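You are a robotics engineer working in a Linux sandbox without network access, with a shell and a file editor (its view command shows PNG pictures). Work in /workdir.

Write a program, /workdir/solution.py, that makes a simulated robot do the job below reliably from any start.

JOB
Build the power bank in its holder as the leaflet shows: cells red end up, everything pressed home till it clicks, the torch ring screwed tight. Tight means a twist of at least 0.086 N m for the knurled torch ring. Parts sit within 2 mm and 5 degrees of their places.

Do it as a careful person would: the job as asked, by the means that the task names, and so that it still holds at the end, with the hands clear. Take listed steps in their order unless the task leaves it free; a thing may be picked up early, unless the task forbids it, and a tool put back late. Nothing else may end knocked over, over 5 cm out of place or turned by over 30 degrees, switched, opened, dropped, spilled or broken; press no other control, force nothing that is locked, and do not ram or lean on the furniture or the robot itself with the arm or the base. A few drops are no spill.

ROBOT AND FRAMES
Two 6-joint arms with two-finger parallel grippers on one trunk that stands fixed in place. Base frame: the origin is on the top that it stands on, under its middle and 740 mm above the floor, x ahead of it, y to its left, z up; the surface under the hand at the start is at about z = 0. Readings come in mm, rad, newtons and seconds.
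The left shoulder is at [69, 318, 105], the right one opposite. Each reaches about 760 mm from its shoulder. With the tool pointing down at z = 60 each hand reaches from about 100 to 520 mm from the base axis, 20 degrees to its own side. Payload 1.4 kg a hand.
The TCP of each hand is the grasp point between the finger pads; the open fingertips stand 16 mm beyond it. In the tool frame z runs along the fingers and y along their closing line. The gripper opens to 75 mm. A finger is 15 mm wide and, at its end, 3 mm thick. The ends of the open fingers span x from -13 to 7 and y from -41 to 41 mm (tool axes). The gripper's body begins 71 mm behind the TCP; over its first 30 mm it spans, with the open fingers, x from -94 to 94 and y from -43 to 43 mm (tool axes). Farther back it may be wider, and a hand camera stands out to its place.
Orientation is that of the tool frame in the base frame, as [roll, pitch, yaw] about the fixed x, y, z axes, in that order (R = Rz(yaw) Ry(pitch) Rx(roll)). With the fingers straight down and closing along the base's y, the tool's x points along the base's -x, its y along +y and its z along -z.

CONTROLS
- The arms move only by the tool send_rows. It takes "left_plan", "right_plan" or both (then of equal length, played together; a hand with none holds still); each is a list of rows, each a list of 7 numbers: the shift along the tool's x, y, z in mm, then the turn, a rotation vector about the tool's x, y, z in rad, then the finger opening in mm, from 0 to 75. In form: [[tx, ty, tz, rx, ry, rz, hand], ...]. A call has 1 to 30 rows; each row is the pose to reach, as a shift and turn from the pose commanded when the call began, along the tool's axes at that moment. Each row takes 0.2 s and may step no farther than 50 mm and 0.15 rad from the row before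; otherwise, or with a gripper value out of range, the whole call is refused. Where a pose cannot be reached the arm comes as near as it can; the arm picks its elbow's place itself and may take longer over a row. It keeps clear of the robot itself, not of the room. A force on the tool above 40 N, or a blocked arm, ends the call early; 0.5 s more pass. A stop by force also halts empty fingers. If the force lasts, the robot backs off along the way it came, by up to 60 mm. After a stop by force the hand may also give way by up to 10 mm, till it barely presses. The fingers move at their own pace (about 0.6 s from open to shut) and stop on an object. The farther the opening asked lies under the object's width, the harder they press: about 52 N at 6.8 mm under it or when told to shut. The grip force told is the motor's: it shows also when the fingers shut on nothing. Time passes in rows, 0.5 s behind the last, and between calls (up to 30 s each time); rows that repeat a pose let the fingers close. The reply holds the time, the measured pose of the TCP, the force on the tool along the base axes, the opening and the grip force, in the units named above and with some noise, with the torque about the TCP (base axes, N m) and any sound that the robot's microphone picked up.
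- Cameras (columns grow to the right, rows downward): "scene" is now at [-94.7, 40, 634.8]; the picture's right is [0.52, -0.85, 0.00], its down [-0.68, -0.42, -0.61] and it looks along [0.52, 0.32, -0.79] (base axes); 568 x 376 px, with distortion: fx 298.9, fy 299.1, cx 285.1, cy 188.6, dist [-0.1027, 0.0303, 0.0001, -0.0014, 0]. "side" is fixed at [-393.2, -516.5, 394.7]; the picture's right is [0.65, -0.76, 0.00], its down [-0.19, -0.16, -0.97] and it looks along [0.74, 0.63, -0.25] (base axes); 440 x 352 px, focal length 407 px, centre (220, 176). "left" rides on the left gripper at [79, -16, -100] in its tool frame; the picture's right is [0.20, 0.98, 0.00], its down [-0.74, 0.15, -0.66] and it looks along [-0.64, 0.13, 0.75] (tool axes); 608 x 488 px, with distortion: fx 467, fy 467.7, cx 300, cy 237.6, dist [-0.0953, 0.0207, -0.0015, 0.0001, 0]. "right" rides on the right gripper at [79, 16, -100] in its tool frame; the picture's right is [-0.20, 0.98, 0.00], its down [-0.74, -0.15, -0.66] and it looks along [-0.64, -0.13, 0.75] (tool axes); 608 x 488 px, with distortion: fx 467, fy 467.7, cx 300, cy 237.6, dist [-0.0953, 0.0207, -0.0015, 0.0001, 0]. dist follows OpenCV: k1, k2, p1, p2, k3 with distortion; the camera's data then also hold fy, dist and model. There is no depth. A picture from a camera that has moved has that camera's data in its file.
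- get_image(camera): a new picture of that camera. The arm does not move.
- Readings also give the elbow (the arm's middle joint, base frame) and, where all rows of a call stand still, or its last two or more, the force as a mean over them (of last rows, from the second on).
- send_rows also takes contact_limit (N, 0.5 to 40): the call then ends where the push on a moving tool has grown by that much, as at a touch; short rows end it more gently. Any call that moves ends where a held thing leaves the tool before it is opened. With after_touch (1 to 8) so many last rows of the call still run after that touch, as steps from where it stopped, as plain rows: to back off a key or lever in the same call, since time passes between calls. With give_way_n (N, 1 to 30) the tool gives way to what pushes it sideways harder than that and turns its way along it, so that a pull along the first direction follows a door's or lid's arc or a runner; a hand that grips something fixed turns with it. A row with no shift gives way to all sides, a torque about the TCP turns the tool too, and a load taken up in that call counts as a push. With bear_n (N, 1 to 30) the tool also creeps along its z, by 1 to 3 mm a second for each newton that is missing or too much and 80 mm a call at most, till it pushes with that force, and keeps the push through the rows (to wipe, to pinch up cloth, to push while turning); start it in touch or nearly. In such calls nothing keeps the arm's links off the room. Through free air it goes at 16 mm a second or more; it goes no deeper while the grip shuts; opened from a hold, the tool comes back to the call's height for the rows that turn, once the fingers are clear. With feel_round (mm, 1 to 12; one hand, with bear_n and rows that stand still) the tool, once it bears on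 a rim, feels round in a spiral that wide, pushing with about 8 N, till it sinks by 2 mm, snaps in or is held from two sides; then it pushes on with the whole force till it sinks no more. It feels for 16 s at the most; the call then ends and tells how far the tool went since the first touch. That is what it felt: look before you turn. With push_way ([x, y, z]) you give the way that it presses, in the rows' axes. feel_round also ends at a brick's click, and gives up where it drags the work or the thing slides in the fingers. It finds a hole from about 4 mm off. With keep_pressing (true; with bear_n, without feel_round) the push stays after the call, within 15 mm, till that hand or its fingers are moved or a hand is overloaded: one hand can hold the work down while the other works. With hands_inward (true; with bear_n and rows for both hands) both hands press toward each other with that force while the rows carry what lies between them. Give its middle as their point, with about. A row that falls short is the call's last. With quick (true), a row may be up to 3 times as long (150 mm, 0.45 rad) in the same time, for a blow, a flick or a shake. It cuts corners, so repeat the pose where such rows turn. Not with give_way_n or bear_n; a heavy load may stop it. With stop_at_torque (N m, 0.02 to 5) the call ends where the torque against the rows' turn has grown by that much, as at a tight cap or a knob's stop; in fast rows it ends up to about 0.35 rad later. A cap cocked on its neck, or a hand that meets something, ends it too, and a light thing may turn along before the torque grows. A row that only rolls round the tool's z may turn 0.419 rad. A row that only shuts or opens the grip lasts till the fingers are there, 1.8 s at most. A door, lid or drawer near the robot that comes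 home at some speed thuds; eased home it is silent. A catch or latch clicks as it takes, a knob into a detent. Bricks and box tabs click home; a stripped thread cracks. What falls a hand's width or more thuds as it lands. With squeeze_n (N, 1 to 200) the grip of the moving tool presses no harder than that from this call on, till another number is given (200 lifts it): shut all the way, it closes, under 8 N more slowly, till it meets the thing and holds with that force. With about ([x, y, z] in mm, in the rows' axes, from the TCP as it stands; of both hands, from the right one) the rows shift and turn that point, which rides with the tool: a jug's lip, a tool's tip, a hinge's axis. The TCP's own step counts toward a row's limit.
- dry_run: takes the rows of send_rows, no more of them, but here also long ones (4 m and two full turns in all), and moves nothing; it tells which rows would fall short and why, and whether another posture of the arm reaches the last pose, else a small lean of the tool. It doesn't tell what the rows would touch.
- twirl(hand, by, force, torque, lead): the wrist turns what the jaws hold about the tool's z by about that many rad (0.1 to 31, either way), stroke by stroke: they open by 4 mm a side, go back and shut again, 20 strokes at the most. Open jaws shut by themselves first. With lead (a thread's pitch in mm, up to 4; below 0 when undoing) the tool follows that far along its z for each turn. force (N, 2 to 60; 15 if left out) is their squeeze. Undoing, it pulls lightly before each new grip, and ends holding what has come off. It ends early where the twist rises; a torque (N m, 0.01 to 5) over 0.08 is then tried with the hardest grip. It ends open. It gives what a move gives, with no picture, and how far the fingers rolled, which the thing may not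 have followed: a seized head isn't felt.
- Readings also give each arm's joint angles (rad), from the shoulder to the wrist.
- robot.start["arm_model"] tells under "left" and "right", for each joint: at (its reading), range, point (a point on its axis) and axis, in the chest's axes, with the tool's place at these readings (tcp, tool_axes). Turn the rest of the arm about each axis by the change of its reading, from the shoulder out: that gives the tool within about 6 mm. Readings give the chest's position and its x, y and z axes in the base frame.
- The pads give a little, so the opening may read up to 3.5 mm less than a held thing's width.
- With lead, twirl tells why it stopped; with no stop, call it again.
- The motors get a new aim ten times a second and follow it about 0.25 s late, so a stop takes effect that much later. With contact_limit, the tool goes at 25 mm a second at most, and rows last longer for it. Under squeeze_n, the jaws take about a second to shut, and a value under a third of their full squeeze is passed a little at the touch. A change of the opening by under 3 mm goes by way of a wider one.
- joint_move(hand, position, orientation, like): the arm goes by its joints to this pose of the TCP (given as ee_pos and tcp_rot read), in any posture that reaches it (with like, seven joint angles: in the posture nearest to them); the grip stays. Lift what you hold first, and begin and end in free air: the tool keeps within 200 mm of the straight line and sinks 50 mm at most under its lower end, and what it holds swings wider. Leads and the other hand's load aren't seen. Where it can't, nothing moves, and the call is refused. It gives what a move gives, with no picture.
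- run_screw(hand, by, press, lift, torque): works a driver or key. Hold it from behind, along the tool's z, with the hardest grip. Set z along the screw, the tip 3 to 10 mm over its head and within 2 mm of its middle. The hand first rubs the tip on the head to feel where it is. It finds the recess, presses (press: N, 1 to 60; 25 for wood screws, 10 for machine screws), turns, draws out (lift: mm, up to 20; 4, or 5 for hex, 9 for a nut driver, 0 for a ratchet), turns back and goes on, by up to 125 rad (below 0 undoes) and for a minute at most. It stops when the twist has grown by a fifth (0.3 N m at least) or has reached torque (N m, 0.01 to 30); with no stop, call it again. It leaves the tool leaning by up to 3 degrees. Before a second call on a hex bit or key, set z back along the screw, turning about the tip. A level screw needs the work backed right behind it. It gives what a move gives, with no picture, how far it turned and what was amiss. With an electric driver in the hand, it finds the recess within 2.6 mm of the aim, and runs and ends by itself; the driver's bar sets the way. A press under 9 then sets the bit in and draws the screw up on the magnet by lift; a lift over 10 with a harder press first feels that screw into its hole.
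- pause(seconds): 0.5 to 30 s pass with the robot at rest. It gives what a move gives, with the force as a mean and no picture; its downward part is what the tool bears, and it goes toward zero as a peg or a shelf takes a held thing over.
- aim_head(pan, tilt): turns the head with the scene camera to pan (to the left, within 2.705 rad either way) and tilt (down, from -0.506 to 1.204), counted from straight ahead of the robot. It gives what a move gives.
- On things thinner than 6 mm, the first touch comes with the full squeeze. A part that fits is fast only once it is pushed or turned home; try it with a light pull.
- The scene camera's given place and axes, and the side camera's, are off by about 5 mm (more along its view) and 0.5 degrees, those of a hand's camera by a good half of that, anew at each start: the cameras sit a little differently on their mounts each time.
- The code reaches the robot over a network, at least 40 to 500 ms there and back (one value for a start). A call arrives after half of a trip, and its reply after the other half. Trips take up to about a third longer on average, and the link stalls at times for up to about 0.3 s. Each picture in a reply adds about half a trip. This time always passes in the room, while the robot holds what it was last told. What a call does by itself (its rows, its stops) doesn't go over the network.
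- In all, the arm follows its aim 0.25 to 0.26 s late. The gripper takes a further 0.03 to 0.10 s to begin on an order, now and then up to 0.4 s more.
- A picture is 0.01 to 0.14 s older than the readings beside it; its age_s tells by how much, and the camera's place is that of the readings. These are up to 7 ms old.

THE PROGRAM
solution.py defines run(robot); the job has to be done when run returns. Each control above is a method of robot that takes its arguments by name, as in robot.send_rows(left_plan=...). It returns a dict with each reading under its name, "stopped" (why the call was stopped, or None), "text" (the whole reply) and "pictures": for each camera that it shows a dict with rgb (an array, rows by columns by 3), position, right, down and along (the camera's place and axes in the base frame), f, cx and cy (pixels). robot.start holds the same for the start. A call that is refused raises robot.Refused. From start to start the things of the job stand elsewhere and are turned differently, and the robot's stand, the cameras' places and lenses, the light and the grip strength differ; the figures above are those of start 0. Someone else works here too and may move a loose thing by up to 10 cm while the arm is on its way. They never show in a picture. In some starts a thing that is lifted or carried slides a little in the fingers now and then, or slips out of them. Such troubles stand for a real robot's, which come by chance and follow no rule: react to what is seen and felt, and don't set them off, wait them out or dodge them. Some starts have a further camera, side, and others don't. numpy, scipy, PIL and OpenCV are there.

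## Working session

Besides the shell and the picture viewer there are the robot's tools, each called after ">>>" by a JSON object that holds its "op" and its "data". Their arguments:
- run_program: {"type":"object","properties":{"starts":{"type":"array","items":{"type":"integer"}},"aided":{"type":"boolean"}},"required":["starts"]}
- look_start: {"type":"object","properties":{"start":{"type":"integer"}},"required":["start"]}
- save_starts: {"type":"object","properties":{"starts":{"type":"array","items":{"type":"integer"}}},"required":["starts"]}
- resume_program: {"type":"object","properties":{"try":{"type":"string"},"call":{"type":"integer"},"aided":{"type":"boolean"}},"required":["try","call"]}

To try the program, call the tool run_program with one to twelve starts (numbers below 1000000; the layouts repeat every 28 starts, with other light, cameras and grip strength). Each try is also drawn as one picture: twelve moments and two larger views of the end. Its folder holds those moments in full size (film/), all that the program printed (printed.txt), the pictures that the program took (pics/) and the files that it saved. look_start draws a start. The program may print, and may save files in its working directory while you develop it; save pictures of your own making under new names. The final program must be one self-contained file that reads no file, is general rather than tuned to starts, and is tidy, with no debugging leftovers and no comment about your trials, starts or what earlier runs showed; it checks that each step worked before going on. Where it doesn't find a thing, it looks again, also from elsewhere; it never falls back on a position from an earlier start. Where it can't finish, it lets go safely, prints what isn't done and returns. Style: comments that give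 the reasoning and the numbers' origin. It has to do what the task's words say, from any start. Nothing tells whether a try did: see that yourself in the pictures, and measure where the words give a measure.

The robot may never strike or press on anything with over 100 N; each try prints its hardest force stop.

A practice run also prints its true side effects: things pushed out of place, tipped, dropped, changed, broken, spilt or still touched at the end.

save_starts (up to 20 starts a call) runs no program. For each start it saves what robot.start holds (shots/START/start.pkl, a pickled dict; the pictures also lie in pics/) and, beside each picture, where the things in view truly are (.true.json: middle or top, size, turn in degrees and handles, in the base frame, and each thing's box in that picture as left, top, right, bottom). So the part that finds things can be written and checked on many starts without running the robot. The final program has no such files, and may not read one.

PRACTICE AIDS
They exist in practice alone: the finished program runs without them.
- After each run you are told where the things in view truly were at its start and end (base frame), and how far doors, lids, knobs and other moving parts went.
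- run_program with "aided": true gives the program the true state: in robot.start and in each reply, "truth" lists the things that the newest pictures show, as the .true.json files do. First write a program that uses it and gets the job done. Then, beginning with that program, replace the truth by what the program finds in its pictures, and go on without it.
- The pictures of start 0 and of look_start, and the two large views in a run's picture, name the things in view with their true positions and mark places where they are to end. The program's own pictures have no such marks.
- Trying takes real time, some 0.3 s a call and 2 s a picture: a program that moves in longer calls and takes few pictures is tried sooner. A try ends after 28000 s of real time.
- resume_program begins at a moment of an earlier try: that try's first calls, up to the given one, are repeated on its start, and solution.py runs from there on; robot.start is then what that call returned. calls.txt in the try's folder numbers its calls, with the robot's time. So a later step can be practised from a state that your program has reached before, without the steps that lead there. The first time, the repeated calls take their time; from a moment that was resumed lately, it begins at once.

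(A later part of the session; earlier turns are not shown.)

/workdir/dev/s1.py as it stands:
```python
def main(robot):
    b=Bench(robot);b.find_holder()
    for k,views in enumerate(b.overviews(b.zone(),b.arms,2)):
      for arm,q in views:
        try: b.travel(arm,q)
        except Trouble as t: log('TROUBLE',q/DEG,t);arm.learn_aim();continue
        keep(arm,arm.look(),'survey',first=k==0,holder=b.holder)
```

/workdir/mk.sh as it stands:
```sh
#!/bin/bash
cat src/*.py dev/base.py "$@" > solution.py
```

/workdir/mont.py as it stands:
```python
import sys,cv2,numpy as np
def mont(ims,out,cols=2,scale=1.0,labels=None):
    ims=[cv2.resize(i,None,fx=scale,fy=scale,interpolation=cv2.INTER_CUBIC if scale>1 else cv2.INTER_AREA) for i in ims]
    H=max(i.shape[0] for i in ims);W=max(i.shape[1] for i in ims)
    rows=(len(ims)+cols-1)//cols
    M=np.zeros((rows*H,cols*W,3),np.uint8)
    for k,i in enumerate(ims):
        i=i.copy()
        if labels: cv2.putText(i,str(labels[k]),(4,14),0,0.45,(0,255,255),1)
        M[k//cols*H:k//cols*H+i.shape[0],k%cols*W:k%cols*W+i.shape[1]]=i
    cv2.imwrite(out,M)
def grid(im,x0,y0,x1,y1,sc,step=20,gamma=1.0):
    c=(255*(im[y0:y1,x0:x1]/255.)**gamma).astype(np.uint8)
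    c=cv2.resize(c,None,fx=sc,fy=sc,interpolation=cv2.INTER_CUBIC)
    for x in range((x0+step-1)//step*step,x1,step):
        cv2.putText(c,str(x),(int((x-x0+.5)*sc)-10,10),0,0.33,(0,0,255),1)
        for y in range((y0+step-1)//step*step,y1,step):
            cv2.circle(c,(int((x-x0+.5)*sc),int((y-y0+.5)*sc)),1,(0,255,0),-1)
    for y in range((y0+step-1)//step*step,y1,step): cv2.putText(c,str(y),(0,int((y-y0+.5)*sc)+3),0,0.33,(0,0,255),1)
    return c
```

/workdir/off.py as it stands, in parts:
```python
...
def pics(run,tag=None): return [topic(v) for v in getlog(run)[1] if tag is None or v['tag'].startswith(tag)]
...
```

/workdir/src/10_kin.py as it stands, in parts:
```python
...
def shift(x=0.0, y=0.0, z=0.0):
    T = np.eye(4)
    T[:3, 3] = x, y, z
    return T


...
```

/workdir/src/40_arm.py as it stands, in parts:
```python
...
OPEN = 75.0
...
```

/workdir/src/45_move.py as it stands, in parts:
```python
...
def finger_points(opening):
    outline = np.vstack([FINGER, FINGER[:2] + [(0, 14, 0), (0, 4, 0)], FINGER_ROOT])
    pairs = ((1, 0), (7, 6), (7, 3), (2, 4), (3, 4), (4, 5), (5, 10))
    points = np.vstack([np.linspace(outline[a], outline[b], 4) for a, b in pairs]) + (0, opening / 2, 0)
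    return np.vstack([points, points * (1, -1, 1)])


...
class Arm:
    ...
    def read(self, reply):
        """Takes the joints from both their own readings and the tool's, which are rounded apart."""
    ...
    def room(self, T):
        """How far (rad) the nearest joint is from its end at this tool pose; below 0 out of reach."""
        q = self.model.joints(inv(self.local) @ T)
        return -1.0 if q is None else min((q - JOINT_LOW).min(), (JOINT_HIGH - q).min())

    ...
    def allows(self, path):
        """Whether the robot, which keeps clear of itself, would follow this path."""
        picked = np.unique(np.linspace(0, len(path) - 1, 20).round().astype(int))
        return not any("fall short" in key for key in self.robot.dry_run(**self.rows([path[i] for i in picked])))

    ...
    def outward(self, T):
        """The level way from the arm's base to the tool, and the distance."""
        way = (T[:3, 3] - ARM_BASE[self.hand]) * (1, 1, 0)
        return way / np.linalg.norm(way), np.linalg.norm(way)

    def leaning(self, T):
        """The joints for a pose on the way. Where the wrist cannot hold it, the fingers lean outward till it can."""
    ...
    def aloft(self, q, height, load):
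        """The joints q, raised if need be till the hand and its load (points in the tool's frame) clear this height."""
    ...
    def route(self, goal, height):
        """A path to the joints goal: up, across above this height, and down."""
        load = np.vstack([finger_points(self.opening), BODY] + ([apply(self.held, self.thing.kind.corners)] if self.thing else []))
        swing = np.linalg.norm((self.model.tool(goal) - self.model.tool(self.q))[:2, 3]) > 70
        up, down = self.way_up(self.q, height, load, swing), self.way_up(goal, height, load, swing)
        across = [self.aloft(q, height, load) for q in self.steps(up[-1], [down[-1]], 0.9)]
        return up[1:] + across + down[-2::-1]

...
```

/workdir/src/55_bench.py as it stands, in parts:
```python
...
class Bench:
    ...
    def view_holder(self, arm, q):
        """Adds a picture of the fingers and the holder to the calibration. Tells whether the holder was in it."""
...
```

>>> {"op": "run_program", "data": {"starts": [1,16,24]}}

```text
start 1: the program ran to its end; ended at 275 s after 111 calls; force stops 0; side effects: none; picture: runs/020_start1/film.png
truly, at the start (base frame, mm): blue contact plate middle [361.0, 130.0, 13.0], turned -88.0 degrees; red contact plate middle [435.0, 130.0, 13.0], turned -92.0 degrees; torch reflector middle [240.0, -418.0, 5.0], turned 93.0 degrees; grey cell spacer middle [158.0, 170.0, 5.0], turned -150.0 degrees; lithium cell middle [192.0, -175.0, 37.0], turned -97.0 degrees; lithium cell middle [187.0, -215.0, 37.0], turned -50.0 degrees; lithium cell middle [183.0, -255.0, 37.0], turned -3.0 degrees; lithium cell middle [178.0, -295.0, 37.0], turned 44.0 degrees; lithium cell middle [345.0, -349.0, 33.0], turned -7.0 degrees; lithium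 cell middle [367.0, -146.0, 33.0], turned 91.0 degrees; lithium cell middle [255.0, -217.0, 37.0], turned 59.0 degrees; lithium cell middle [261.0, -257.0, 37.0], turned 106.0 degrees; lithium cell middle [267.0, -296.0, 37.0], turned 153.0 degrees; lithium cell middle [273.0, -336.0, 37.0], turned -160.0 degrees; orange cell spacer middle [419.0, -235.0, 8.0], turned -94.0 degrees; power bank board middle [192.0, 29.0, 7.0], turned -39.0 degrees
truly, at the end (base frame, mm): blue contact plate middle [361.0, 130.0, 13.0], turned -88.0 degrees; red contact plate middle [435.0, 130.0, 13.0], turned -92.0 degrees; torch reflector middle [240.0, -418.0, 5.0], turned 93.0 degrees; grey cell spacer middle [158.0, 170.0, 5.0], turned -150.0 degrees; lithium cell middle [192.0, -175.0, 37.0], turned -97.0 degrees; lithium cell middle [187.0, -215.0, 37.0], turned -50.0 degrees; lithium cell middle [183.0, -255.0, 37.0], turned -3.0 degrees; lithium cell middle [178.0, -295.0, 37.0], turned 44.0 degrees; lithium cell middle [345.0, -349.0, 33.0], turned -7.0 degrees; lithium cell middle [367.0, -146.0, 33.0], turned 91.0 degrees; lithium cell middle [255.0, -217.0, 37.0], turned 59.0 degrees; lithium cell middle [261.0, -257.0, 37.0], turned 106.0 degrees; lithium cell middle [267.0, -296.0, 37.0], turned 153.0 degrees; lithium cell middle [273.0, -336.0, 37.0], turned -160.0 degrees; orange cell spacer middle [419.0, -235.0, 8.0], turned -94.0 degrees; power bank board middle [192.0, 29.0, 7.0], turned -39.0 degrees

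start 16: the program ran to its end; ended at 32 s after 14 calls; force stops 0; side effects: none; picture: runs/020_start16/film.png
truly, at the start (base frame, mm): blue contact plate middle [270.0, 548.0, 13.0], turned -73.0 degrees; red contact plate middle [341.0, 567.0, 13.0], turned -77.0 degrees; torch reflector middle [171.0, -20.0, 5.0], turned -139.0 degrees; grey cell spacer middle [112.0, 477.0, 5.0], turned 76.0 degrees; lithium cell middle [171.0, 207.0, 37.0], turned -89.0 degrees; lithium cell middle [172.0, 167.0, 37.0], turned -42.0 degrees; lithium cell middle [-12.0, 219.0, 33.0], turned 110.0 degrees; lithium cell middle [28.0, 120.0, 33.0], turned -179.0 degrees; lithium cell middle [73.0, 81.0, 33.0], turned -113.0 degrees; lithium cell middle [434.0, 346.0, 33.0], turned 32.0 degrees; lithium cell middle [255.0, 107.0, 37.0], turned 44.0 degrees; lithium cell middle [250.0, 67.0, 37.0], turned 91.0 degrees; lithium cell middle [246.0, 27.0, 37.0], turned 138.0 degrees; lithium cell middle [471.0, 78.0, 33.0], turned 37.0 degrees; orange cell spacer middle [337.0, 195.0, 8.0], turned -97.0 degrees; power bank board middle [451.0, 661.0, 8.0], turned -43.0 degrees
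truly, at the end (base frame, mm): blue contact plate middle [270.0, 548.0, 13.0], turned -73.0 degrees; red contact plate middle [341.0, 567.0, 13.0], turned -77.0 degrees; torch reflector middle [171.0, -20.0, 5.0], turned -139.0 degrees; grey cell spacer middle [112.0, 477.0, 5.0], turned 76.0 degrees; lithium cell middle [171.0, 207.0, 37.0], turned -89.0 degrees; lithium cell middle [172.0, 167.0, 37.0], turned -42.0 degrees; lithium cell middle [-12.0, 219.0, 33.0], turned 110.0 degrees; lithium cell middle [28.0, 120.0, 33.0], turned -179.0 degrees; lithium cell middle [73.0, 81.0, 33.0], turned -113.0 degrees; lithium cell middle [434.0, 346.0, 33.0], turned 32.0 degrees; lithium cell middle [255.0, 107.0, 37.0], turned 44.0 degrees; lithium cell middle [250.0, 67.0, 37.0], turned 91.0 degrees; lithium cell middle [246.0, 27.0, 37.0], turned 138.0 degrees; lithium cell middle [471.0, 78.0, 33.0], turned 37.0 degrees; orange cell spacer middle [337.0, 195.0, 8.0], turned -97.0 degrees; power bank board middle [451.0, 661.0, 8.0], turned -43.0 degrees
ing(shift(*(middle - ahead)[0]) @ T), self.ceiling, finger_points(OPEN)))
                                    ~~~~~~~~~~~^^^^^^^^^^^^^^^^^^^^^^^^^^^^^^^^^
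  File "solution.py", line 722, in leaning
    raise Trouble("a pose on the way is out of reach")
sol.Trouble: a pose on the way is out of reach

start 24: the program ran to its end; ended at 160 s after 94 calls; force stops 0; side effects: none; picture: runs/020_start24/film.png
truly, at the start (base frame, mm): blue contact plate middle [370.0, 596.0, 13.0], turned -90.0 degrees; red contact plate middle [444.0, 594.0, 13.0], turned -94.0 degrees; torch reflector middle [167.0, 348.0, 5.0], turned -124.0 degrees; grey cell spacer middle [154.0, 518.0, 5.0], turned 5.0 degrees; lithium cell middle [244.0, 415.0, 37.0], turned -86.0 degrees; lithium cell middle [246.0, 375.0, 37.0], turned -39.0 degrees; lithium cell middle [249.0, 335.0, 37.0], turned 8.0 degrees; lithium cell middle [251.0, 295.0, 37.0], turned 55.0 degrees; lithium cell middle [126.0, 207.0, 33.0], turned 120.0 degrees; lithium cell middle [449.0, 442.0, 33.0], turned -141.0 degrees; lithium cell middle [537.0, 240.0, 33.0], turned 28.0 degrees; lithium cell middle [324.0, 203.0, 37.0], turned 101.0 degrees; lithium cell middle [326.0, 163.0, 37.0], turned 148.0 degrees; lithium cell middle [328.0, 123.0, 37.0], turned -165.0 degrees; orange cell spacer middle [415.0, 310.0, 8.0], turned -78.0 degrees; power bank board middle [190.0, 532.0, 15.0], turned -45.0 degrees
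truly, at the end (base frame, mm): blue contact plate middle [370.0, 596.0, 13.0], turned -90.0 degrees; red contact plate middle [444.0, 594.0, 13.0], turned -94.0 degrees; torch reflector middle [167.0, 348.0, 5.0], turned -124.0 degrees; grey cell spacer middle [154.0, 518.0, 5.0], turned 5.0 degrees; lithium cell middle [244.0, 415.0, 37.0], turned -86.0 degrees; lithium cell middle [246.0, 375.0, 37.0], turned -39.0 degrees; lithium cell middle [249.0, 335.0, 37.0], turned 8.0 degrees; lithium cell middle [251.0, 295.0, 37.0], turned 55.0 degrees; lithium cell middle [126.0, 207.0, 33.0], turned 120.0 degrees; lithium cell middle [449.0, 442.0, 33.0], turned -141.0 degrees; lithium cell middle [537.0, 240.0, 33.0], turned 28.0 degrees; lithium cell middle [324.0, 203.0, 37.0], turned 101.0 degrees; lithium cell middle [326.0, 163.0, 37.0], turned 148.0 degrees; lithium cell middle [328.0, 123.0, 37.0], turned -165.0 degrees; orange cell spacer middle [415.0, 310.0, 8.0], turned -78.0 degrees; power bank board middle [190.0, 532.0, 15.0], turned -45.0 degrees
```

```bash
cd /workdir; cat runs/020_start1/log.txt runs/020_start16/log.txt | sed -E 's/ +/ /g' | cut -c1-220; tail -3 runs/020_start24/log.txt | cut -c1-200
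```

```text
holder? [321.44 -63.66 0. 0. 0. 90.09] 0.53 0.81
holder? [439.34 135.06 0. 0. 0. 76.19] 0.3 0.16
holder? [ 313.06 -654.18 0. 0. 0. -4.63] 0.23 0.32
cal 0.85 1.0 124 [-16.07 11.64 -10.46 1.58 0.85 -0.19]
cal 0.63 0.98 112 [-1.33 0.83 0.69 0.65 -0.16 -0.08]
cal 0.94 0.99 147 [ 1.01 1.68 -0.21 0.29 0.16 0.35]
cal 0.91 0.99 136 [-1.1 -1.86 1.16 -0.47 -0.27 0.09]
cal 0.88 0.98 119 [ 0.42 1.08 -0.36 0.34 0.14 0.14]
cal 0.8 0.98 120 [-0.26 -1.09 -0.73 0. 0.18 -0.35]
cal 0.99 1.0 116 [ 0.77 0.5 -0.03 -0.03 -0.18 0.09]
cal 0.94 0.99 130 [-0.36 -1.21 -0.07 -0.1 -0.29 -0.13]
errors right [-0. 0.1 -0.3 -0.3 -0.3 0. 0.3 0.4 -0.5 -1. 0.1 -0.1 1. 0. 0.1 0.3 -0. -0.1 -0. -0. -0.5 -0.1 -0.5 0.1 1.7 -0.9 -2.3 -0.7 1.2 -0.3] [321.98 -64.83 0. 0. 0. 90.5 ]
cal 0.97 0.96 135 [-24.41 0.83 10.64 -0.47 4.07 2.1 ]
cal 0.94 1.0 118 [-3.11 2.4 -0.46 -0.73 0.6 -0.52]
cal 0.9 0.97 113 [ 1.66 -1.32 -0.14 0.19 -0.19 0. ]
cal 0.7 0.98 122 [-2.8 2.45 1.11 0.05 0.21 -0.18]
cal 0.83 0.98 145 [ 0.34 -0.38 -0.06 0.12 -0.08 0.13]
cal 0.79 1.0 120 [-0.01 -1.17 0.17 0.08 0.01 0.34]
cal 0.88 1.0 124 [ 0.35 0.45 0.44 0.3 -0.34 0.09]
cal 0.88 1.0 104 [-1.8 2.05 0.21 -0.18 0.03 -0.34]
errors left [ 0.4 0.4 0.4 0.2 -0.4 0.1 0.9 0.4 -0. 1.7 0.9 -0.9 0.7 0. -0.2 0.6 -1. 0. 0.1 0.4 -0.9 0.1 -0.4 0.6 1.5 1.1 -0.4 -0.2 0.1 0.6] [317.48 -61.52 0. 0. 0. 91.62]
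end 111 calls 329 s, cpu 7
holder? [226.4 332. 0. 0. 0. 89.74] 0.53 0.69
holder? [ 360.44 -331.78 0. 0. 0. -0.78] 0.36 0.37
holder? [556.88 198.29 0. 0. 0. 99.81] 0.32 0.29
holder? [349.53 563.19 0. 0. 0. 104.01] 0.32 0.33
cal 0.84 1.0 118 [-6.63 4.69 5.22 0.06 0.78 0.33]
cal 0.8 1.0 114 [-0.37 4.76 -1.1 0.92 0.23 0.3 ]
Traceback (most recent call last):
 File "solution.py", line 1050, in run
 try: main(Rec(robot))
 ~~~~^^^^^^^^^^^^
 File "solution.py", line 1054, in main
 b=Bench(robot);b.find_holder()
 ~~~~~~~~~~~~~^^
 File "solution.py", line 921, in find_holder
 if self.calibrate(self.arms[0]):
 ~~~~~~~~~~~~~~^^^^^^^^^^^^^^
 File "solution.py", line 939, in calibrate
 self.view_holder(arm, arm.aloft(arm.leaning(shift(*(middle - ahead)[0]) @ T), self.ceiling, finger_points(OPEN)))
 ~~~~~~~~~~~^^^^^^^^^^^^^^^^^^^^^^^^^^^^^^^^^
 File "solution.py", line 722, in leaning
 raise Trouble("a pose on the way is out of reach")
sol.Trouble: a pose on the way is out of reach

end 14 calls 43 s, cpu 3
cal 0.91 0.99 96 [-0.4  -2.02  0.1  -0.46 -0.37 -0.22]
errors left [-0.5 -0.1 -0.5 -0.  -0.5  0.1  0.4 -0.1  0.1 -1.8  1.1  0.3  0.9  0.5  0.3 -0.1 -0.1 -0.1 -0.1 -0.1 -0.2 -0.2 -0.4 -0.2 -2.3 -0.5 -1.5  0.4 -0.1 -0.2] [323.12 436.16   0.     0.     0.   
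end 94 calls 224 s, cpu 5
```

```bash
cd /workdir && python3 - <<'E'
s=open('src/55_bench.py').read()
s=s.replace('''            self.view_holder(arm, arm.aloft(arm.leaning(shift(*(middle - ahead)[0]) @ T), self.ceiling, finger_points(OPEN)))
''','''            T = shift(*(middle - ahead)[0]) @ T
            T = shift(*way * max(0, 175 - arm.outward(T @ shift(-44, 0, -200))[1])) @ T  # keeps the wrist off the arm itself
            if arm.room(T) > -0.3:
                q = arm.aloft(arm.leaning(T), self.ceiling, finger_points(OPEN))
                if arm.allows(arm.route(q, self.ceiling)):
                    self.view_holder(arm, q)
''')
open('src/55_bench.py','w').write(s)
E
./mk.sh dev/s1.py; python3 - <<'E'
from off import *
P=pics('020_start24','survey');print(len(P))
mont([p.rgb[::-1,::-1,::-1] for p in P if p.v['first']][:20],'v/a.png',5,.62,range(20))
E
```

```text
34
```

View /workdir/v/a.png

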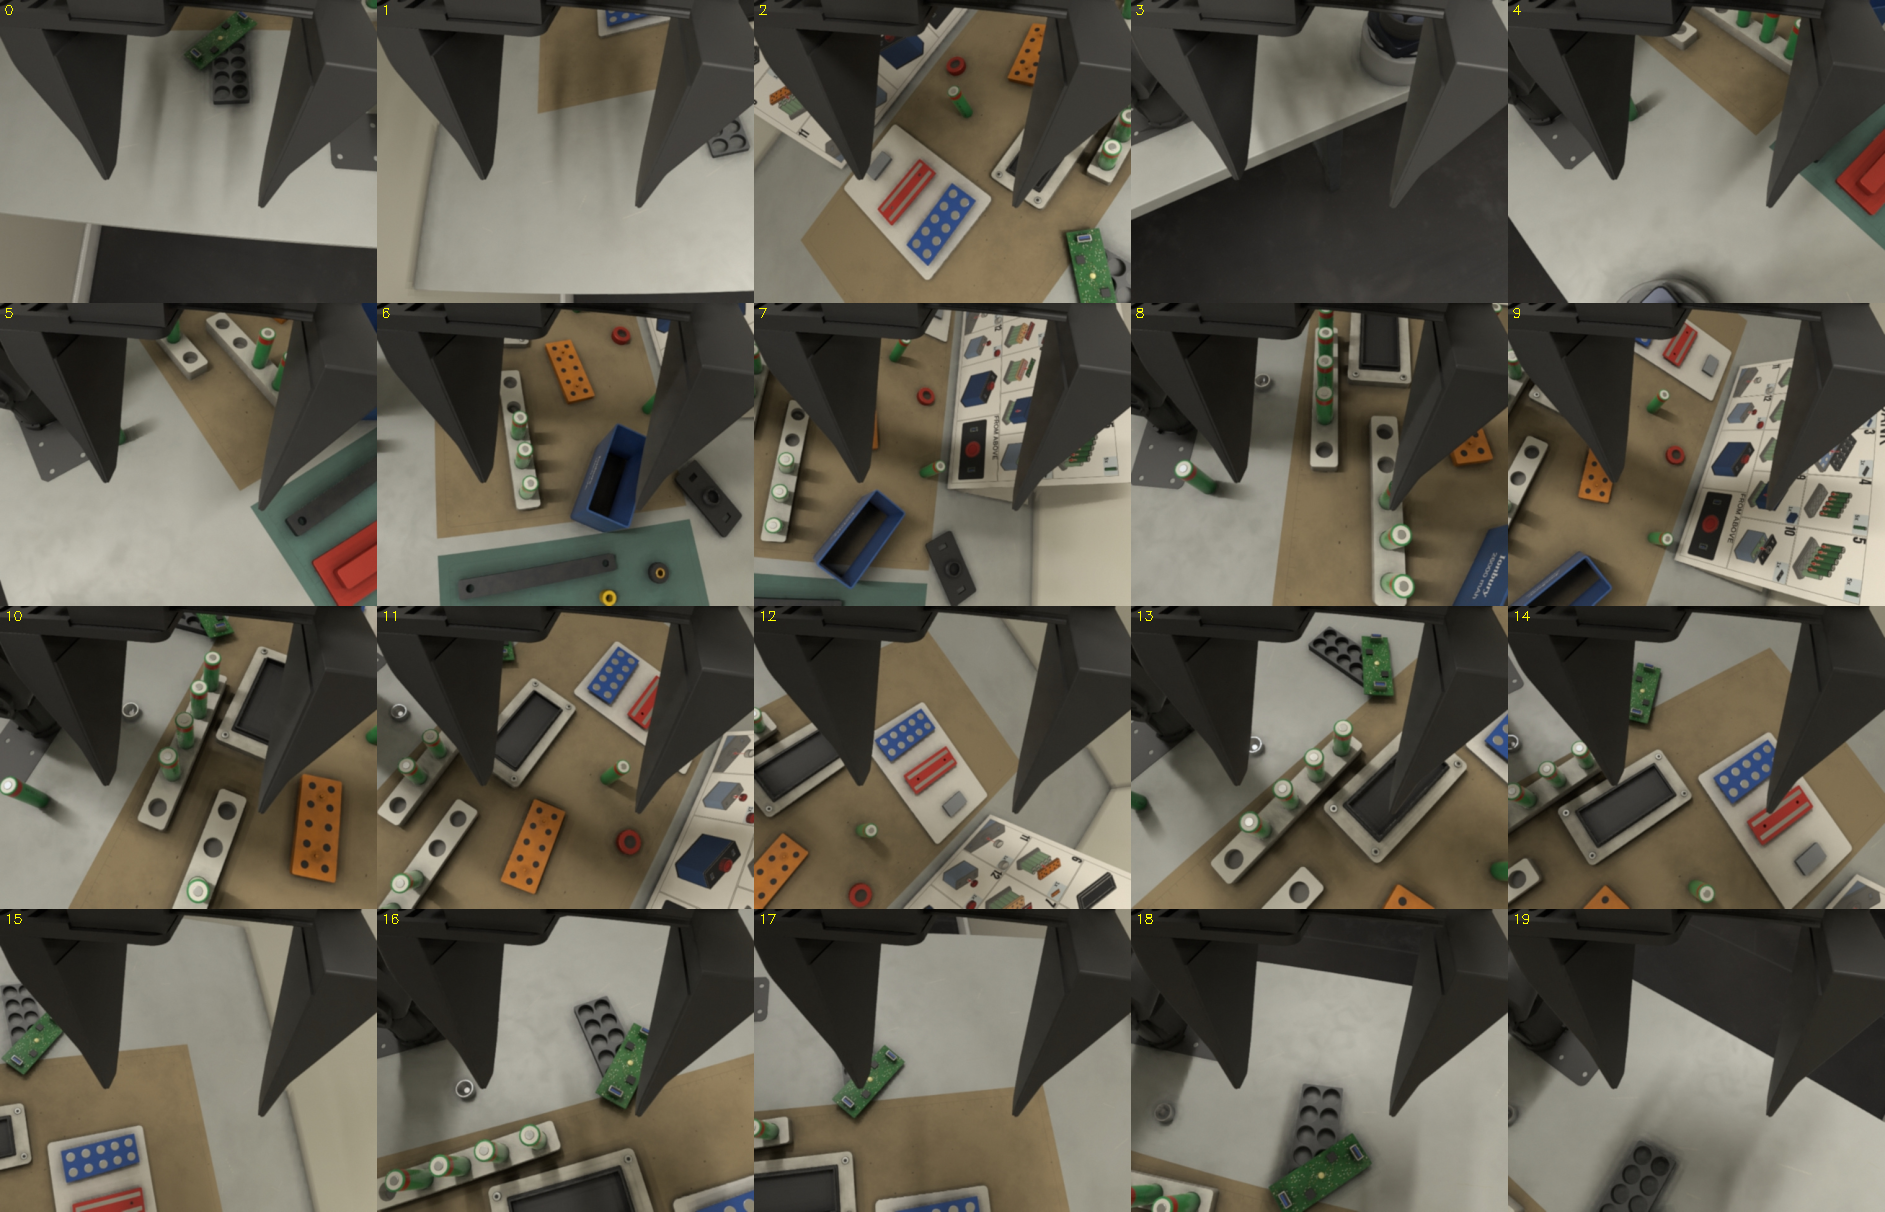

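>>> {"op": "run_program", "data": {"starts": [44,54,33,42,30,55]}}

```text
start 44: the program ran to its end; ended at 202 s after 104 calls; force stops 0; side effects: none; picture: runs/021_start44/film.png
truly, at the start (base frame, mm): blue contact plate middle [270.0, 548.0, 13.0], turned -73.0 degrees; red contact plate middle [341.0, 567.0, 13.0], turned -77.0 degrees; torch reflector middle [171.0, -20.0, 5.0], turned -139.0 degrees; grey cell spacer middle [112.0, 477.0, 5.0], turned 76.0 degrees; lithium cell middle [171.0, 207.0, 37.0], turned -89.0 degrees; lithium cell middle [172.0, 167.0, 37.0], turned -42.0 degrees; lithium cell middle [-12.0, 219.0, 33.0], turned 110.0 degrees; lithium cell middle [28.0, 120.0, 33.0], turned -179.0 degrees; lithium cell middle [73.0, 81.0, 33.0], turned -113.0 degrees; lithium cell middle [434.0, 346.0, 33.0], turned 32.0 degrees; lithium cell middle [255.0, 107.0, 37.0], turned 44.0 degrees; lithium cell middle [250.0, 67.0, 37.0], turned 91.0 degrees; lithium cell middle [246.0, 27.0, 37.0], turned 138.0 degrees; lithium cell middle [471.0, 78.0, 33.0], turned 37.0 degrees; orange cell spacer middle [337.0, 195.0, 8.0], turned -97.0 degrees; power bank board middle [451.0, 661.0, 8.0], turned -43.0 degrees
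truly, at the end (base frame, mm): torch reflector middle [171.0, -20.0, 5.0], turned -139.0 degrees; grey cell spacer middle [112.0, 477.0, 5.0], turned 76.0 degrees; lithium cell middle [171.0, 207.0, 37.0], turned -89.0 degrees; lithium cell middle [172.0, 167.0, 37.0], turned -42.0 degrees; lithium cell middle [-12.0, 219.0, 33.0], turned 110.0 degrees; lithium cell middle [28.0, 120.0, 33.0], turned -179.0 degrees; lithium cell middle [73.0, 81.0, 33.0], turned -113.0 degrees; lithium cell middle [434.0, 346.0, 33.0], turned 32.0 degrees; lithium cell middle [255.0, 107.0, 37.0], turned 44.0 degrees; lithium cell middle [250.0, 67.0, 37.0], turned 91.0 degrees; lithium cell middle [246.0, 27.0, 37.0], turned 138.0 degrees; lithium cell middle [471.0, 78.0, 33.0], turned 37.0 degrees; orange cell spacer middle [337.0, 195.0, 8.0], turned -97.0 degrees; power bank board middle [451.0, 661.0, 8.0], turned -43.0 degrees; blue metal sleeve middle [534.0, 10.0, 40.0], turned -82.0 degrees; power bank top middle [349.0, 359.0, 9.0], turned 115.0 degrees

start 54: the program ran to its end; ended at 74 s after 39 calls; force stops 0; side effects: none; picture: runs/021_start54/film.png
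truly, at the start (base frame, mm): blue contact plate middle [313.0, 668.0, 13.0], turned -58.0 degrees; red contact plate middle [377.0, 705.0, 13.0], turned -62.0 degrees; torch reflector middle [589.0, 233.0, 5.0], turned -20.0 degrees; grey cell spacer middle [106.0, 644.0, 5.0], turned -1.0 degrees; lithium cell middle [198.0, 375.0, 37.0], turned -89.0 degrees; lithium cell middle [199.0, 335.0, 37.0], turned -42.0 degrees; lithium cell middle [200.0, 295.0, 37.0], turned 5.0 degrees; lithium cell middle [201.0, 255.0, 37.0], turned 52.0 degrees; lithium cell middle [134.0, 208.0, 33.0], turned 62.0 degrees; lithium cell middle [417.0, 356.0, 33.0], turned -92.0 degrees; lithium cell middle [285.0, 268.0, 37.0], turned 40.0 degrees; lithium cell middle [278.0, 229.0, 37.0], turned 87.0 degrees; lithium cell middle [271.0, 189.0, 37.0], turned 134.0 degrees; lithium cell middle [288.0, 132.0, 33.0], turned -144.0 degrees; orange cell spacer middle [406.0, 242.0, 8.0], turned 156.0 degrees; power bank board middle [471.0, 738.0, 13.0], turned -80.0 degrees
truly, at the end (base frame, mm): blue contact plate middle [313.0, 668.0, 13.0], turned -58.0 degrees; red contact plate middle [377.0, 705.0, 13.0], turned -62.0 degrees; torch reflector middle [589.0, 233.0, 5.0], turned -20.0 degrees; grey cell spacer middle [106.0, 644.0, 5.0], turned -1.0 degrees; lithium cell middle [198.0, 375.0, 37.0], turned -89.0 degrees; lithium cell middle [199.0, 335.0, 37.0], turned -42.0 degrees; lithium cell middle [200.0, 295.0, 37.0], turned 5.0 degrees; lithium cell middle [201.0, 255.0, 37.0], turned 52.0 degrees; lithium cell middle [134.0, 208.0, 33.0], turned 62.0 degrees; lithium cell middle [417.0, 356.0, 33.0], turned -92.0 degrees; lithium cell middle [285.0, 268.0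, 37.0], turned 40.0 degrees; lithium cell middle [278.0, 229.0, 37.0], turned 87.0 degrees; lithium cell middle [271.0, 189.0, 37.0], turned 134.0 degrees; lithium cell middle [288.0, 132.0, 33.0], turned -144.0 degrees; orange cell spacer middle [406.0, 242.0, 8.0], turned 156.0 degrees; power bank board middle [471.0, 738.0, 13.0], turned -80.0 degrees
lution.py", line 1040, in f
    r=getattr(s.r,n)(**k);s.n+=1
           ~~~~~~~~~~~~^^
Refused: it found no way there; nothing moved

start 33: the program ran to its end; ended at 167 s after 96 calls; force stops 0; side effects: none; picture: runs/021_start33/film.png
truly, at the start (base frame, mm): blue contact plate middle [362.0, 656.0, 13.0], turned -90.0 degrees; red contact plate middle [436.0, 653.0, 13.0], turned -94.0 degrees; torch reflector middle [406.0, 141.0, 5.0], turned 126.0 degrees; grey cell spacer middle [154.0, 707.0, 5.0], turned -63.0 degrees; lithium cell middle [265.0, 255.0, 37.0], turned -91.0 degrees; lithium cell middle [264.0, 215.0, 37.0], turned -44.0 degrees; lithium cell middle [146.0, 291.0, 33.0], turned -4.0 degrees; lithium cell middle [213.0, 233.0, 33.0], turned 70.0 degrees; lithium cell middle [123.0, 126.0, 33.0], turned 127.0 degrees; lithium cell middle [424.0, 356.0, 33.0], turned -99.0 degrees; lithium cell middle [329.0, 226.0, 37.0], turned 57.0 degrees; lithium cell middle [333.0, 186.0, 37.0], turned 104.0 degrees; lithium cell middle [337.0, 146.0, 37.0], turned 151.0 degrees; lithium cell middle [411.0, 84.0, 33.0], turned -161.0 degrees; orange cell spacer middle [413.0, 245.0, 8.0], turned -86.0 degrees; power bank board middle [519.0, 718.0, 11.0], turned 111.0 degrees
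truly, at the end (base frame, mm): blue contact plate middle [362.0, 656.0, 13.0], turned -90.0 degrees; red contact plate middle [436.0, 653.0, 13.0], turned -94.0 degrees; torch reflector middle [406.0, 141.0, 5.0], turned 126.0 degrees; grey cell spacer middle [154.0, 707.0, 5.0], turned -63.0 degrees; lithium cell middle [265.0, 255.0, 37.0], turned -91.0 degrees; lithium cell middle [264.0, 215.0, 37.0], turned -44.0 degrees; lithium cell middle [146.0, 291.0, 33.0], turned -4.0 degrees; lithium cell middle [213.0, 233.0, 33.0], turned 70.0 degrees; lithium cell middle [123.0, 126.0, 33.0], turned 127.0 degrees; lithium cell middle [424.0, 356.0, 33.0], turned -99.0 degrees; lithium cell middle [329.0, 226.0, 37.0], turned 57.0 degrees; lithium cell middle [333.0, 186.0, 37.0], turned 104.0 degrees; lithium cell middle [337.0, 146.0, 37.0], turned 151.0 degrees; lithium cell middle [411.0, 84.0, 33.0], turned -161.0 degrees; orange cell spacer middle [413.0, 245.0, 8.0], turned -86.0 degrees; power bank board middle [519.0, 718.0, 11.0], turned 111.0 degrees

start 42: the program ran to its end; ended at 78 s after 49 calls; force stops 0; side effects: none; picture: runs/021_start42/film.png
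truly, at the start (base frame, mm): blue contact plate middle [293.0, 569.0, 13.0], turned -82.0 degrees; red contact plate middle [367.0, 576.0, 13.0], turned -86.0 degrees; torch reflector middle [205.0, 258.0, 5.0], turned -45.0 degrees; grey cell spacer middle [174.0, 523.0, 5.0], turned -127.0 degrees; lithium cell middle [277.0, 157.0, 37.0], turned -96.0 degrees; lithium cell middle [272.0, 117.0, 37.0], turned -49.0 degrees; lithium cell middle [268.0, 77.0, 37.0], turned -2.0 degrees; lithium cell middle [263.0, 37.0, 37.0], turned 45.0 degrees; lithium cell middle [75.0, 104.0, 33.0], turned -57.0 degrees; lithium cell middle [416.0, 200.0, 33.0], turned -6.0 degrees; lithium cell middle [394.0, 91.0, 33.0], turned -38.0 degrees; lithium cell middle [337.0, 114.0, 37.0], turned 93.0 degrees; lithium cell middle [333.0, 74.0, 37.0], turned 140.0 degrees; lithium cell middle [467.0, -47.0, 33.0], turned -16.0 degrees; orange cell spacer middle [619.0, 35.0, 8.0], turned 95.0 degrees; power bank board middle [411.0, 290.0, 7.0], turned -100.0 degrees
truly, at the end (base frame, mm): blue contact plate middle [293.0, 569.0, 13.0], turned -82.0 degrees; red contact plate middle [367.0, 576.0, 13.0], turned -86.0 degrees; torch reflector middle [205.0, 258.0, 5.0], turned -45.0 degrees; lithium cell middle [277.0, 157.0, 37.0], turned -96.0 degrees; lithium cell middle [272.0, 117.0, 37.0], turned -49.0 degrees; lithium cell middle [268.0, 77.0, 37.0], turned -2.0 degrees; lithium cell middle [263.0, 37.0, 37.0], turned 45.0 degrees; lithium cell middle [75.0, 104.0, 33.0], turned -57.0 degrees; lithium cell middle [416.0, 200.0, 33.0], turned -6.0 degrees; lithium cell middle [394.0, 91.0, 33.0], turned -38.0 degrees; lithium cell middle [337.0, 114.0, 37.0], turned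 93.0 degrees; lithium cell middle [333.0, 74.0, 37.0], turned 140.0 degrees; lithium cell middle [467.0, -47.0, 33.0], turned -16.0 degrees; orange cell spacer middle [619.0, 35.0, 8.0], turned 95.0 degrees; power bank board middle [411.0, 290.0, 7.0], turned -100.0 degrees; blue metal sleeve middle [506.0, 73.0, 40.0], turned 99.0 degrees
lution.py", line 1040, in f
    r=getattr(s.r,n)(**k);s.n+=1
           ~~~~~~~~~~~~^^
Refused: it found no way there; nothing moved

start 30: the program ran to its end; ended at 150 s after 103 calls; force stops 0; side effects: none; picture: runs/021_start30/film.png
truly, at the start (base frame, mm): blue contact plate middle [312.0, 569.0, 13.0], turned -72.0 degrees; red contact plate middle [384.0, 589.0, 13.0], turned -76.0 degrees; torch reflector middle [209.0, -44.0, 5.0], turned -111.0 degrees; grey cell spacer middle [92.0, 533.0, 5.0], turned -103.0 degrees; lithium cell middle [130.0, 193.0, 37.0], turned -68.0 degrees; lithium cell middle [145.0, 156.0, 37.0], turned -21.0 degrees; lithium cell middle [160.0, 119.0, 37.0], turned 26.0 degrees; lithium cell middle [175.0, 81.0, 37.0], turned 73.0 degrees; lithium cell middle [355.0, 10.0, 33.0], turned 61.0 degrees; lithium cell middle [445.0, 313.0, 33.0], turned 32.0 degrees; lithium cell middle [444.0, 117.0, 33.0], turned -99.0 degrees; lithium cell middle [315.0, 143.0, 37.0], turned 100.0 degrees; lithium cell middle [317.0, 103.0, 37.0], turned 147.0 degrees; lithium cell middle [318.0, 63.0, 37.0], turned -166.0 degrees; orange cell spacer middle [390.0, 343.0, 8.0], turned -96.0 degrees; power bank board middle [193.0, 471.0, 7.0], turned -4.0 degrees
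truly, at the end (base frame, mm): blue contact plate middle [312.0, 569.0, 13.0], turned -72.0 degrees; red contact plate middle [384.0, 589.0, 13.0], turned -76.0 degrees; torch reflector middle [209.0, -44.0, 5.0], turned -111.0 degrees; grey cell spacer middle [92.0, 533.0, 5.0], turned -103.0 degrees; lithium cell middle [130.0, 193.0, 37.0], turned -68.0 degrees; lithium cell middle [145.0, 156.0, 37.0], turned -21.0 degrees; lithium cell middle [160.0, 119.0, 37.0], turned 26.0 degrees; lithium cell middle [175.0, 81.0, 37.0], turned 73.0 degrees; lithium cell middle [355.0, 10.0, 33.0], turned 61.0 degrees; lithium cell middle [445.0, 313.0, 33.0], turned 32.0 degrees; lithium cell middle [444.0, 117.0, 33.0], turned -99.0 degrees; lithium cell middle [315.0, 143.0, 37.0], turned 100.0 degrees; lithium cell middle [317.0, 103.0, 37.0], turned 147.0 degrees; lithium cell middle [318.0, 63.0, 37.0], turned -166.0 degrees; orange cell spacer middle [390.0, 343.0, 8.0], turned -96.0 degrees; power bank board middle [193.0, 471.0, 7.0], turned -4.0 degrees

start 55: the program ran to its end; ended at 238 s after 113 calls; force stops 0; side effects: none; picture: runs/021_start55/film.png
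truly, at the start (base frame, mm): blue contact plate middle [384.0, 51.0, 13.0], turned -87.0 degrees; red contact plate middle [458.0, 53.0, 13.0], turned -91.0 degrees; torch reflector middle [119.0, -386.0, 5.0], turned 69.0 degrees; grey cell spacer middle [169.0, -123.0, 5.0], turned 35.0 degrees; lithium cell middle [244.0, -222.0, 37.0], turned -91.0 degrees; lithium cell middle [243.0, -262.0, 37.0], turned -44.0 degrees; lithium cell middle [243.0, -302.0, 37.0], turned 3.0 degrees; lithium cell middle [242.0, -342.0, 37.0], turned 50.0 degrees; lithium cell middle [168.0, -468.0, 33.0], turned 31.0 degrees; lithium cell middle [339.0, -210.0, 33.0], turned -23.0 degrees; lithium cell middle [325.0, -297.0, 37.0], turned 56.0 degrees; lithium cell middle [329.0, -337.0, 37.0], turned 103.0 degrees; lithium cell middle [333.0, -377.0, 37.0], turned 150.0 degrees; lithium cell middle [336.0, -417.0, 37.0], turned -163.0 degrees; orange cell spacer middle [431.0, -383.0, 8.0], turned -96.0 degrees; power bank board middle [193.0, 91.0, 7.0], turned 162.0 degrees
truly, at the end (base frame, mm): blue contact plate middle [384.0, 51.0, 13.0], turned -87.0 degrees; red contact plate middle [458.0, 53.0, 13.0], turned -91.0 degrees; torch reflector middle [119.0, -386.0, 5.0], turned 69.0 degrees; grey cell spacer middle [169.0, -123.0, 5.0], turned 35.0 degrees; lithium cell middle [244.0, -222.0, 37.0], turned -91.0 degrees; lithium cell middle [243.0, -262.0, 37.0], turned -44.0 degrees; lithium cell middle [243.0, -302.0, 37.0], turned 3.0 degrees; lithium cell middle [242.0, -342.0, 37.0], turned 50.0 degrees; lithium cell middle [168.0, -468.0, 33.0], turned 31.0 degrees; lithium cell middle [339.0, -210.0, 33.0], turned -23.0 degrees; lithium cell middle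 [325.0, -297.0, 37.0], turned 56.0 degrees; lithium cell middle [329.0, -337.0, 37.0], turned 103.0 degrees; lithium cell middle [333.0, -377.0, 37.0], turned 150.0 degrees; lithium cell middle [336.0, -417.0, 37.0], turned -163.0 degrees; orange cell spacer middle [431.0, -383.0, 8.0], turned -96.0 degrees; power bank board middle [193.0, 91.0, 7.0], turned 162.0 degrees
```

```bash
cd /workdir; grep -E "#|TROU|^end|Trouble" runs/021*/log.txt | cut -c1-260; grep -c "^cal" runs/021*/log.txt | tr '\n' ' '
```

```text
runs/021_start30/log.txt:   # 42 send_rows {'left hand out of reach, approached as far as the arm can': "row 6 (row 6: the arm would meet the robot's body; short by 6.0 mm and 0.035 rad)"}
runs/021_start30/log.txt:TROUBLE [-140.  -12.   17.   -5.  -22.   90.] the arm was stopped: left hand out of reach, approached as far as the arm can
runs/021_start30/log.txt:   # 76 send_rows {'left hand out of reach, approached as far as the arm can': "row 13 (row 13: the arm would meet the robot's body; short by 32.0 mm and 0.122 rad)"}
runs/021_start30/log.txt:TROUBLE [-126.  -12.   17.   -5.  -22.   90.] the arm was stopped: left hand out of reach, approached as far as the arm can
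runs/021_start30/log.txt:   # 78 send_rows {'left hand out of reach, approached as far as the arm can': "row 2 (row 2: the arm would meet the robot's body; short by 4.0 mm and 0.0 rad)"}
runs/021_start30/log.txt:TROUBLE [-70.   8. -32.  -6. -22.  90.] the arm was stopped: left hand out of reach, approached as far as the arm can
runs/021_start30/log.txt:   # 80 send_rows {'left hand out of reach, approached as far as the arm can': "row 1 (row 1: the arm would meet the robot's body; short by 7.0 mm and 0.0 rad)"}
runs/021_start30/log.txt:TROUBLE [-49. -12.  17.  -5. -22.  90.] the arm was stopped: left hand out of reach, approached as far as the arm can
runs/021_start30/log.txt:   # 82 send_rows {'left hand out of reach, approached as far as the arm can': "row 1 (row 1: the arm would meet the robot's body; short by 6.0 mm and 0.017 rad)"}
runs/021_start30/log.txt:TROUBLE [-35.   8. -32.  -6. -22.  90.] the arm was stopped: left hand out of reach, approached as far as the arm can
runs/021_start30/log.txt:   # 84 send_rows {'left hand out of reach, approached as far as the arm can': "row 1 (row 1: the arm would meet the robot's body; short by 7.0 mm and 0.017 rad)"}
runs/021_start30/log.txt:TROUBLE [-35. -12.  17.  -5. -22.  90.] the arm was stopped: left hand out of reach, approached as far as the arm can
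runs/021_start30/log.txt:   # 86 send_rows {'left hand out of reach, approached as far as the arm can': "row 1 (row 1: the arm would meet the robot's body; short by 7.0 mm and 0.017 rad)"}
runs/021_start30/log.txt:TROUBLE [  0. -12.  17.  -5. -22.  90.] the arm was stopped: left hand out of reach, approached as far as the arm can
runs/021_start30/log.txt:   # 88 send_rows {'left hand out of reach, approached as far as the arm can': "row 1 (row 1: the arm would meet the robot's body; short by 7.0 mm and 0.017 rad)"}
runs/021_start30/log.txt:TROUBLE [ 14. -12.  17.  -5. -22.  90.] the arm was stopped: left hand out of reach, approached as far as the arm can
runs/021_start30/log.txt:   # 90 send_rows {'left hand out of reach, approached as far as the arm can': "row 1 (row 1: the arm would meet the robot's body; short by 7.0 mm and 0.017 rad)"}
runs/021_start30/log.txt:TROUBLE [ 42.   8. -32.  -6. -22.  90.] the arm was stopped: left hand out of reach, approached as far as the arm can
runs/021_start30/log.txt:   # 92 send_rows {'left hand out of reach, approached as far as the arm can': "row 1 (row 1: the arm would meet the robot's body; short by 7.0 mm and 0.017 rad)"}
runs/021_start30/log.txt:TROUBLE [ 49. -12.  17.  -5. -22.  90.] the arm was stopped: left hand out of reach, approached as far as the arm can
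runs/021_start30/log.txt:   # 94 send_rows {'left hand out of reach, approached as far as the arm can': "row 1 (row 1: the arm would meet the robot's body; short by 6.0 mm and 0.017 rad)"}
runs/021_start30/log.txt:TROUBLE [ 49.   8. -32.  -6. -22.  90.] the arm was stopped: left hand out of reach, approached as far as the arm can
runs/021_start30/log.txt:   # 96 send_rows {'left hand out of reach, approached as far as the arm can': "row 1 (row 1: the arm would meet the robot's body; short by 6.0 mm and 0.017 rad)"}
runs/021_start30/log.txt:TROUBLE [ 63.   2. -10.  -6. -22.  90.] the arm was stopped: left hand out of reach, approached as far as the arm can
runs/021_start30/log.txt:   # 98 send_rows {'left hand out of reach, approached as far as the arm can': "row 1 (row 1: the arm would meet the robot's body; short by 7.0 mm and 0.017 rad)"}
runs/021_start30/log.txt:TROUBLE [ 77. -12.  17.  -5. -22.  90.] the arm was stopped: left hand out of reach, approached as far as the arm can
runs/021_start30/log.txt:   # 100 send_rows {'left hand out of reach, approached as far as the arm can': "row 1 (row 1: the arm would meet the robot's body; short by 6.0 mm and 0.017 rad)"}
runs/021_start30/log.txt:TROUBLE [112. -12.  17.  -5. -22.  90.] the arm was stopped: left hand out of reach, approached as far as the arm can
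runs/021_start30/log.txt:   # 102 send_rows {'left hand out of reach, approached as far as the arm can': "row 1 (row 1: the arm would meet the robot's body; short by 5.0 mm and 0.017 rad)"}
runs/021_start30/log.txt:TROUBLE [119.   2. -10.  -6. -22.  90.] the arm was stopped: left hand out of reach, approached as far as the arm can
runs/021_start30/log.txt:end 103 calls 195 s, cpu 5
runs/021_start33/log.txt:   # 42 send_rows {'left hand out of reach, approached as far as the arm can': "row 14 (row 14: the arm would meet the robot's body; short by 13.0 mm and 0.035 rad)"}
runs/021_start33/log.txt:TROUBLE [-140.  -12.   17.   -5.  -22.   90.] the arm was stopped: left hand out of reach, approached as far as the arm can
runs/021_start33/log.txt:end 96 calls 228 s, cpu 4
runs/021_start42/log.txt:   # 48 send_rows {'left hand out of reach, approached as far as the arm can': "row 8 (row 8: the arm would meet the robot's body; short by 23.0 mm and 0.122 rad)"}
runs/021_start42/log.txt:TROUBLE [-133.  -12.   17.   -5.  -22.   90.] the arm was stopped: left hand out of reach, approached as far as the arm can
runs/021_start42/log.txt:    raise Trouble("the arm was stopped: " + str(stopped))
runs/021_start42/log.txt:sol.Trouble: the arm was stopped: left hand out of reach, approached as far as the arm can
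runs/021_start42/log.txt:    except Trouble as t: log('TROUBLE',q/DEG,t);arm.learn_aim();continue
runs/021_start42/log.txt:end 48 calls 113 s, cpu 4
runs/021_start44/log.txt:   # 12 dry_run {'left hand would fall short': 'row 14, 15, 16, 17, 18, 19, 20 (row 14: joint 6 at its end (1 is at the shoulder); short by 3.0 mm and 2.74 rad; another posture of the arm reaches the last pose)'}
runs/021_start44/log.txt:   # 13 dry_run {'left hand would fall short': 'row 17, 18, 19, 20 (row 17: joint 6 at its end (1 is at the shoulder); short by 5.0 mm and 2.915 rad; another posture of the arm reaches the last pose)'}
runs/021_start44/log.txt:   # 42 send_rows {'left hand out of reach, approached as far as the arm can': "row 9 (row 9: the arm would meet the robot's body; short by 15.0 mm and 0.087 rad)"}
runs/021_start44/log.txt:TROUBLE [-126.  -12.   17.   -5.  -22.   90.] the arm was stopped: left hand out of reach, approached as far as the arm can
runs/021_start44/log.txt:   # 75 send_rows {'left hand out of reach, approached as far as the arm can': "row 24 (row 24: the arm would meet the robot's body; short by 32.0 mm and 0.052 rad)"}
runs/021_start44/log.txt:TROUBLE [-140.  -12.   17.   -5.  -22.   90.] the arm was stopped: left hand out of reach, approached as far as the arm can
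runs/021_start44/log.txt:   # 77 send_rows {'left hand out of reach, approached as far as the arm can': "row 7 (row 7: the arm would meet the robot's body; short by 24.0 mm and 0.105 rad)"}
runs/021_start44/log.txt:TROUBLE [-70.   8. -32.  -6. -22.  90.] the arm was stopped: left hand out of reach, approached as far as the arm can
runs/021_start44/log.txt:   # 79 send_rows {'left hand out of reach, approached as far as the arm can': "row 1 (row 1: the arm would meet the robot's body; short by 13.0 mm and 0.07 rad)"}
runs/021_start44/log.txt:TROUBLE [-63.   2. -10.  -6. -22.  90.] the arm was stopped: left hand out of reach, approached as far as the arm can
runs/021_start44/log.txt:end 104 calls 257 s, cpu 4
runs/021_start54/log.txt:   # 38 send_rows {'left hand out of reach, approached as far as the arm can': "row 22 (row 22: the arm would meet the robot's body; short by 16.0 mm and 0.035 rad)"}
runs/021_start54/log.txt:TROUBLE [-140.  -12.   17.   -5.  -22.   90.] the arm was stopped: left hand out of reach, approached as far as the arm can
runs/021_start54/log.txt:    raise Trouble("the arm was stopped: " + str(stopped))
runs/021_start54/log.txt:sol.Trouble: the arm was stopped: left hand out of reach, approached as far as the arm can
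runs/021_start54/log.txt:    except Trouble as t: log('TROUBLE',q/DEG,t);arm.learn_aim();continue
runs/021_start54/log.txt:end 38 calls 99 s, cpu 4
runs/021_start55/log.txt:end 113 calls 314 s, cpu 6
runs/021_start30/log.txt:8 runs/021_start33/log.txt:8 runs/021_start42/log.txt:8 runs/021_start44/log.txt:6 runs/021_start54/log.txt:8 runs/021_start55/log.txt:11 
```

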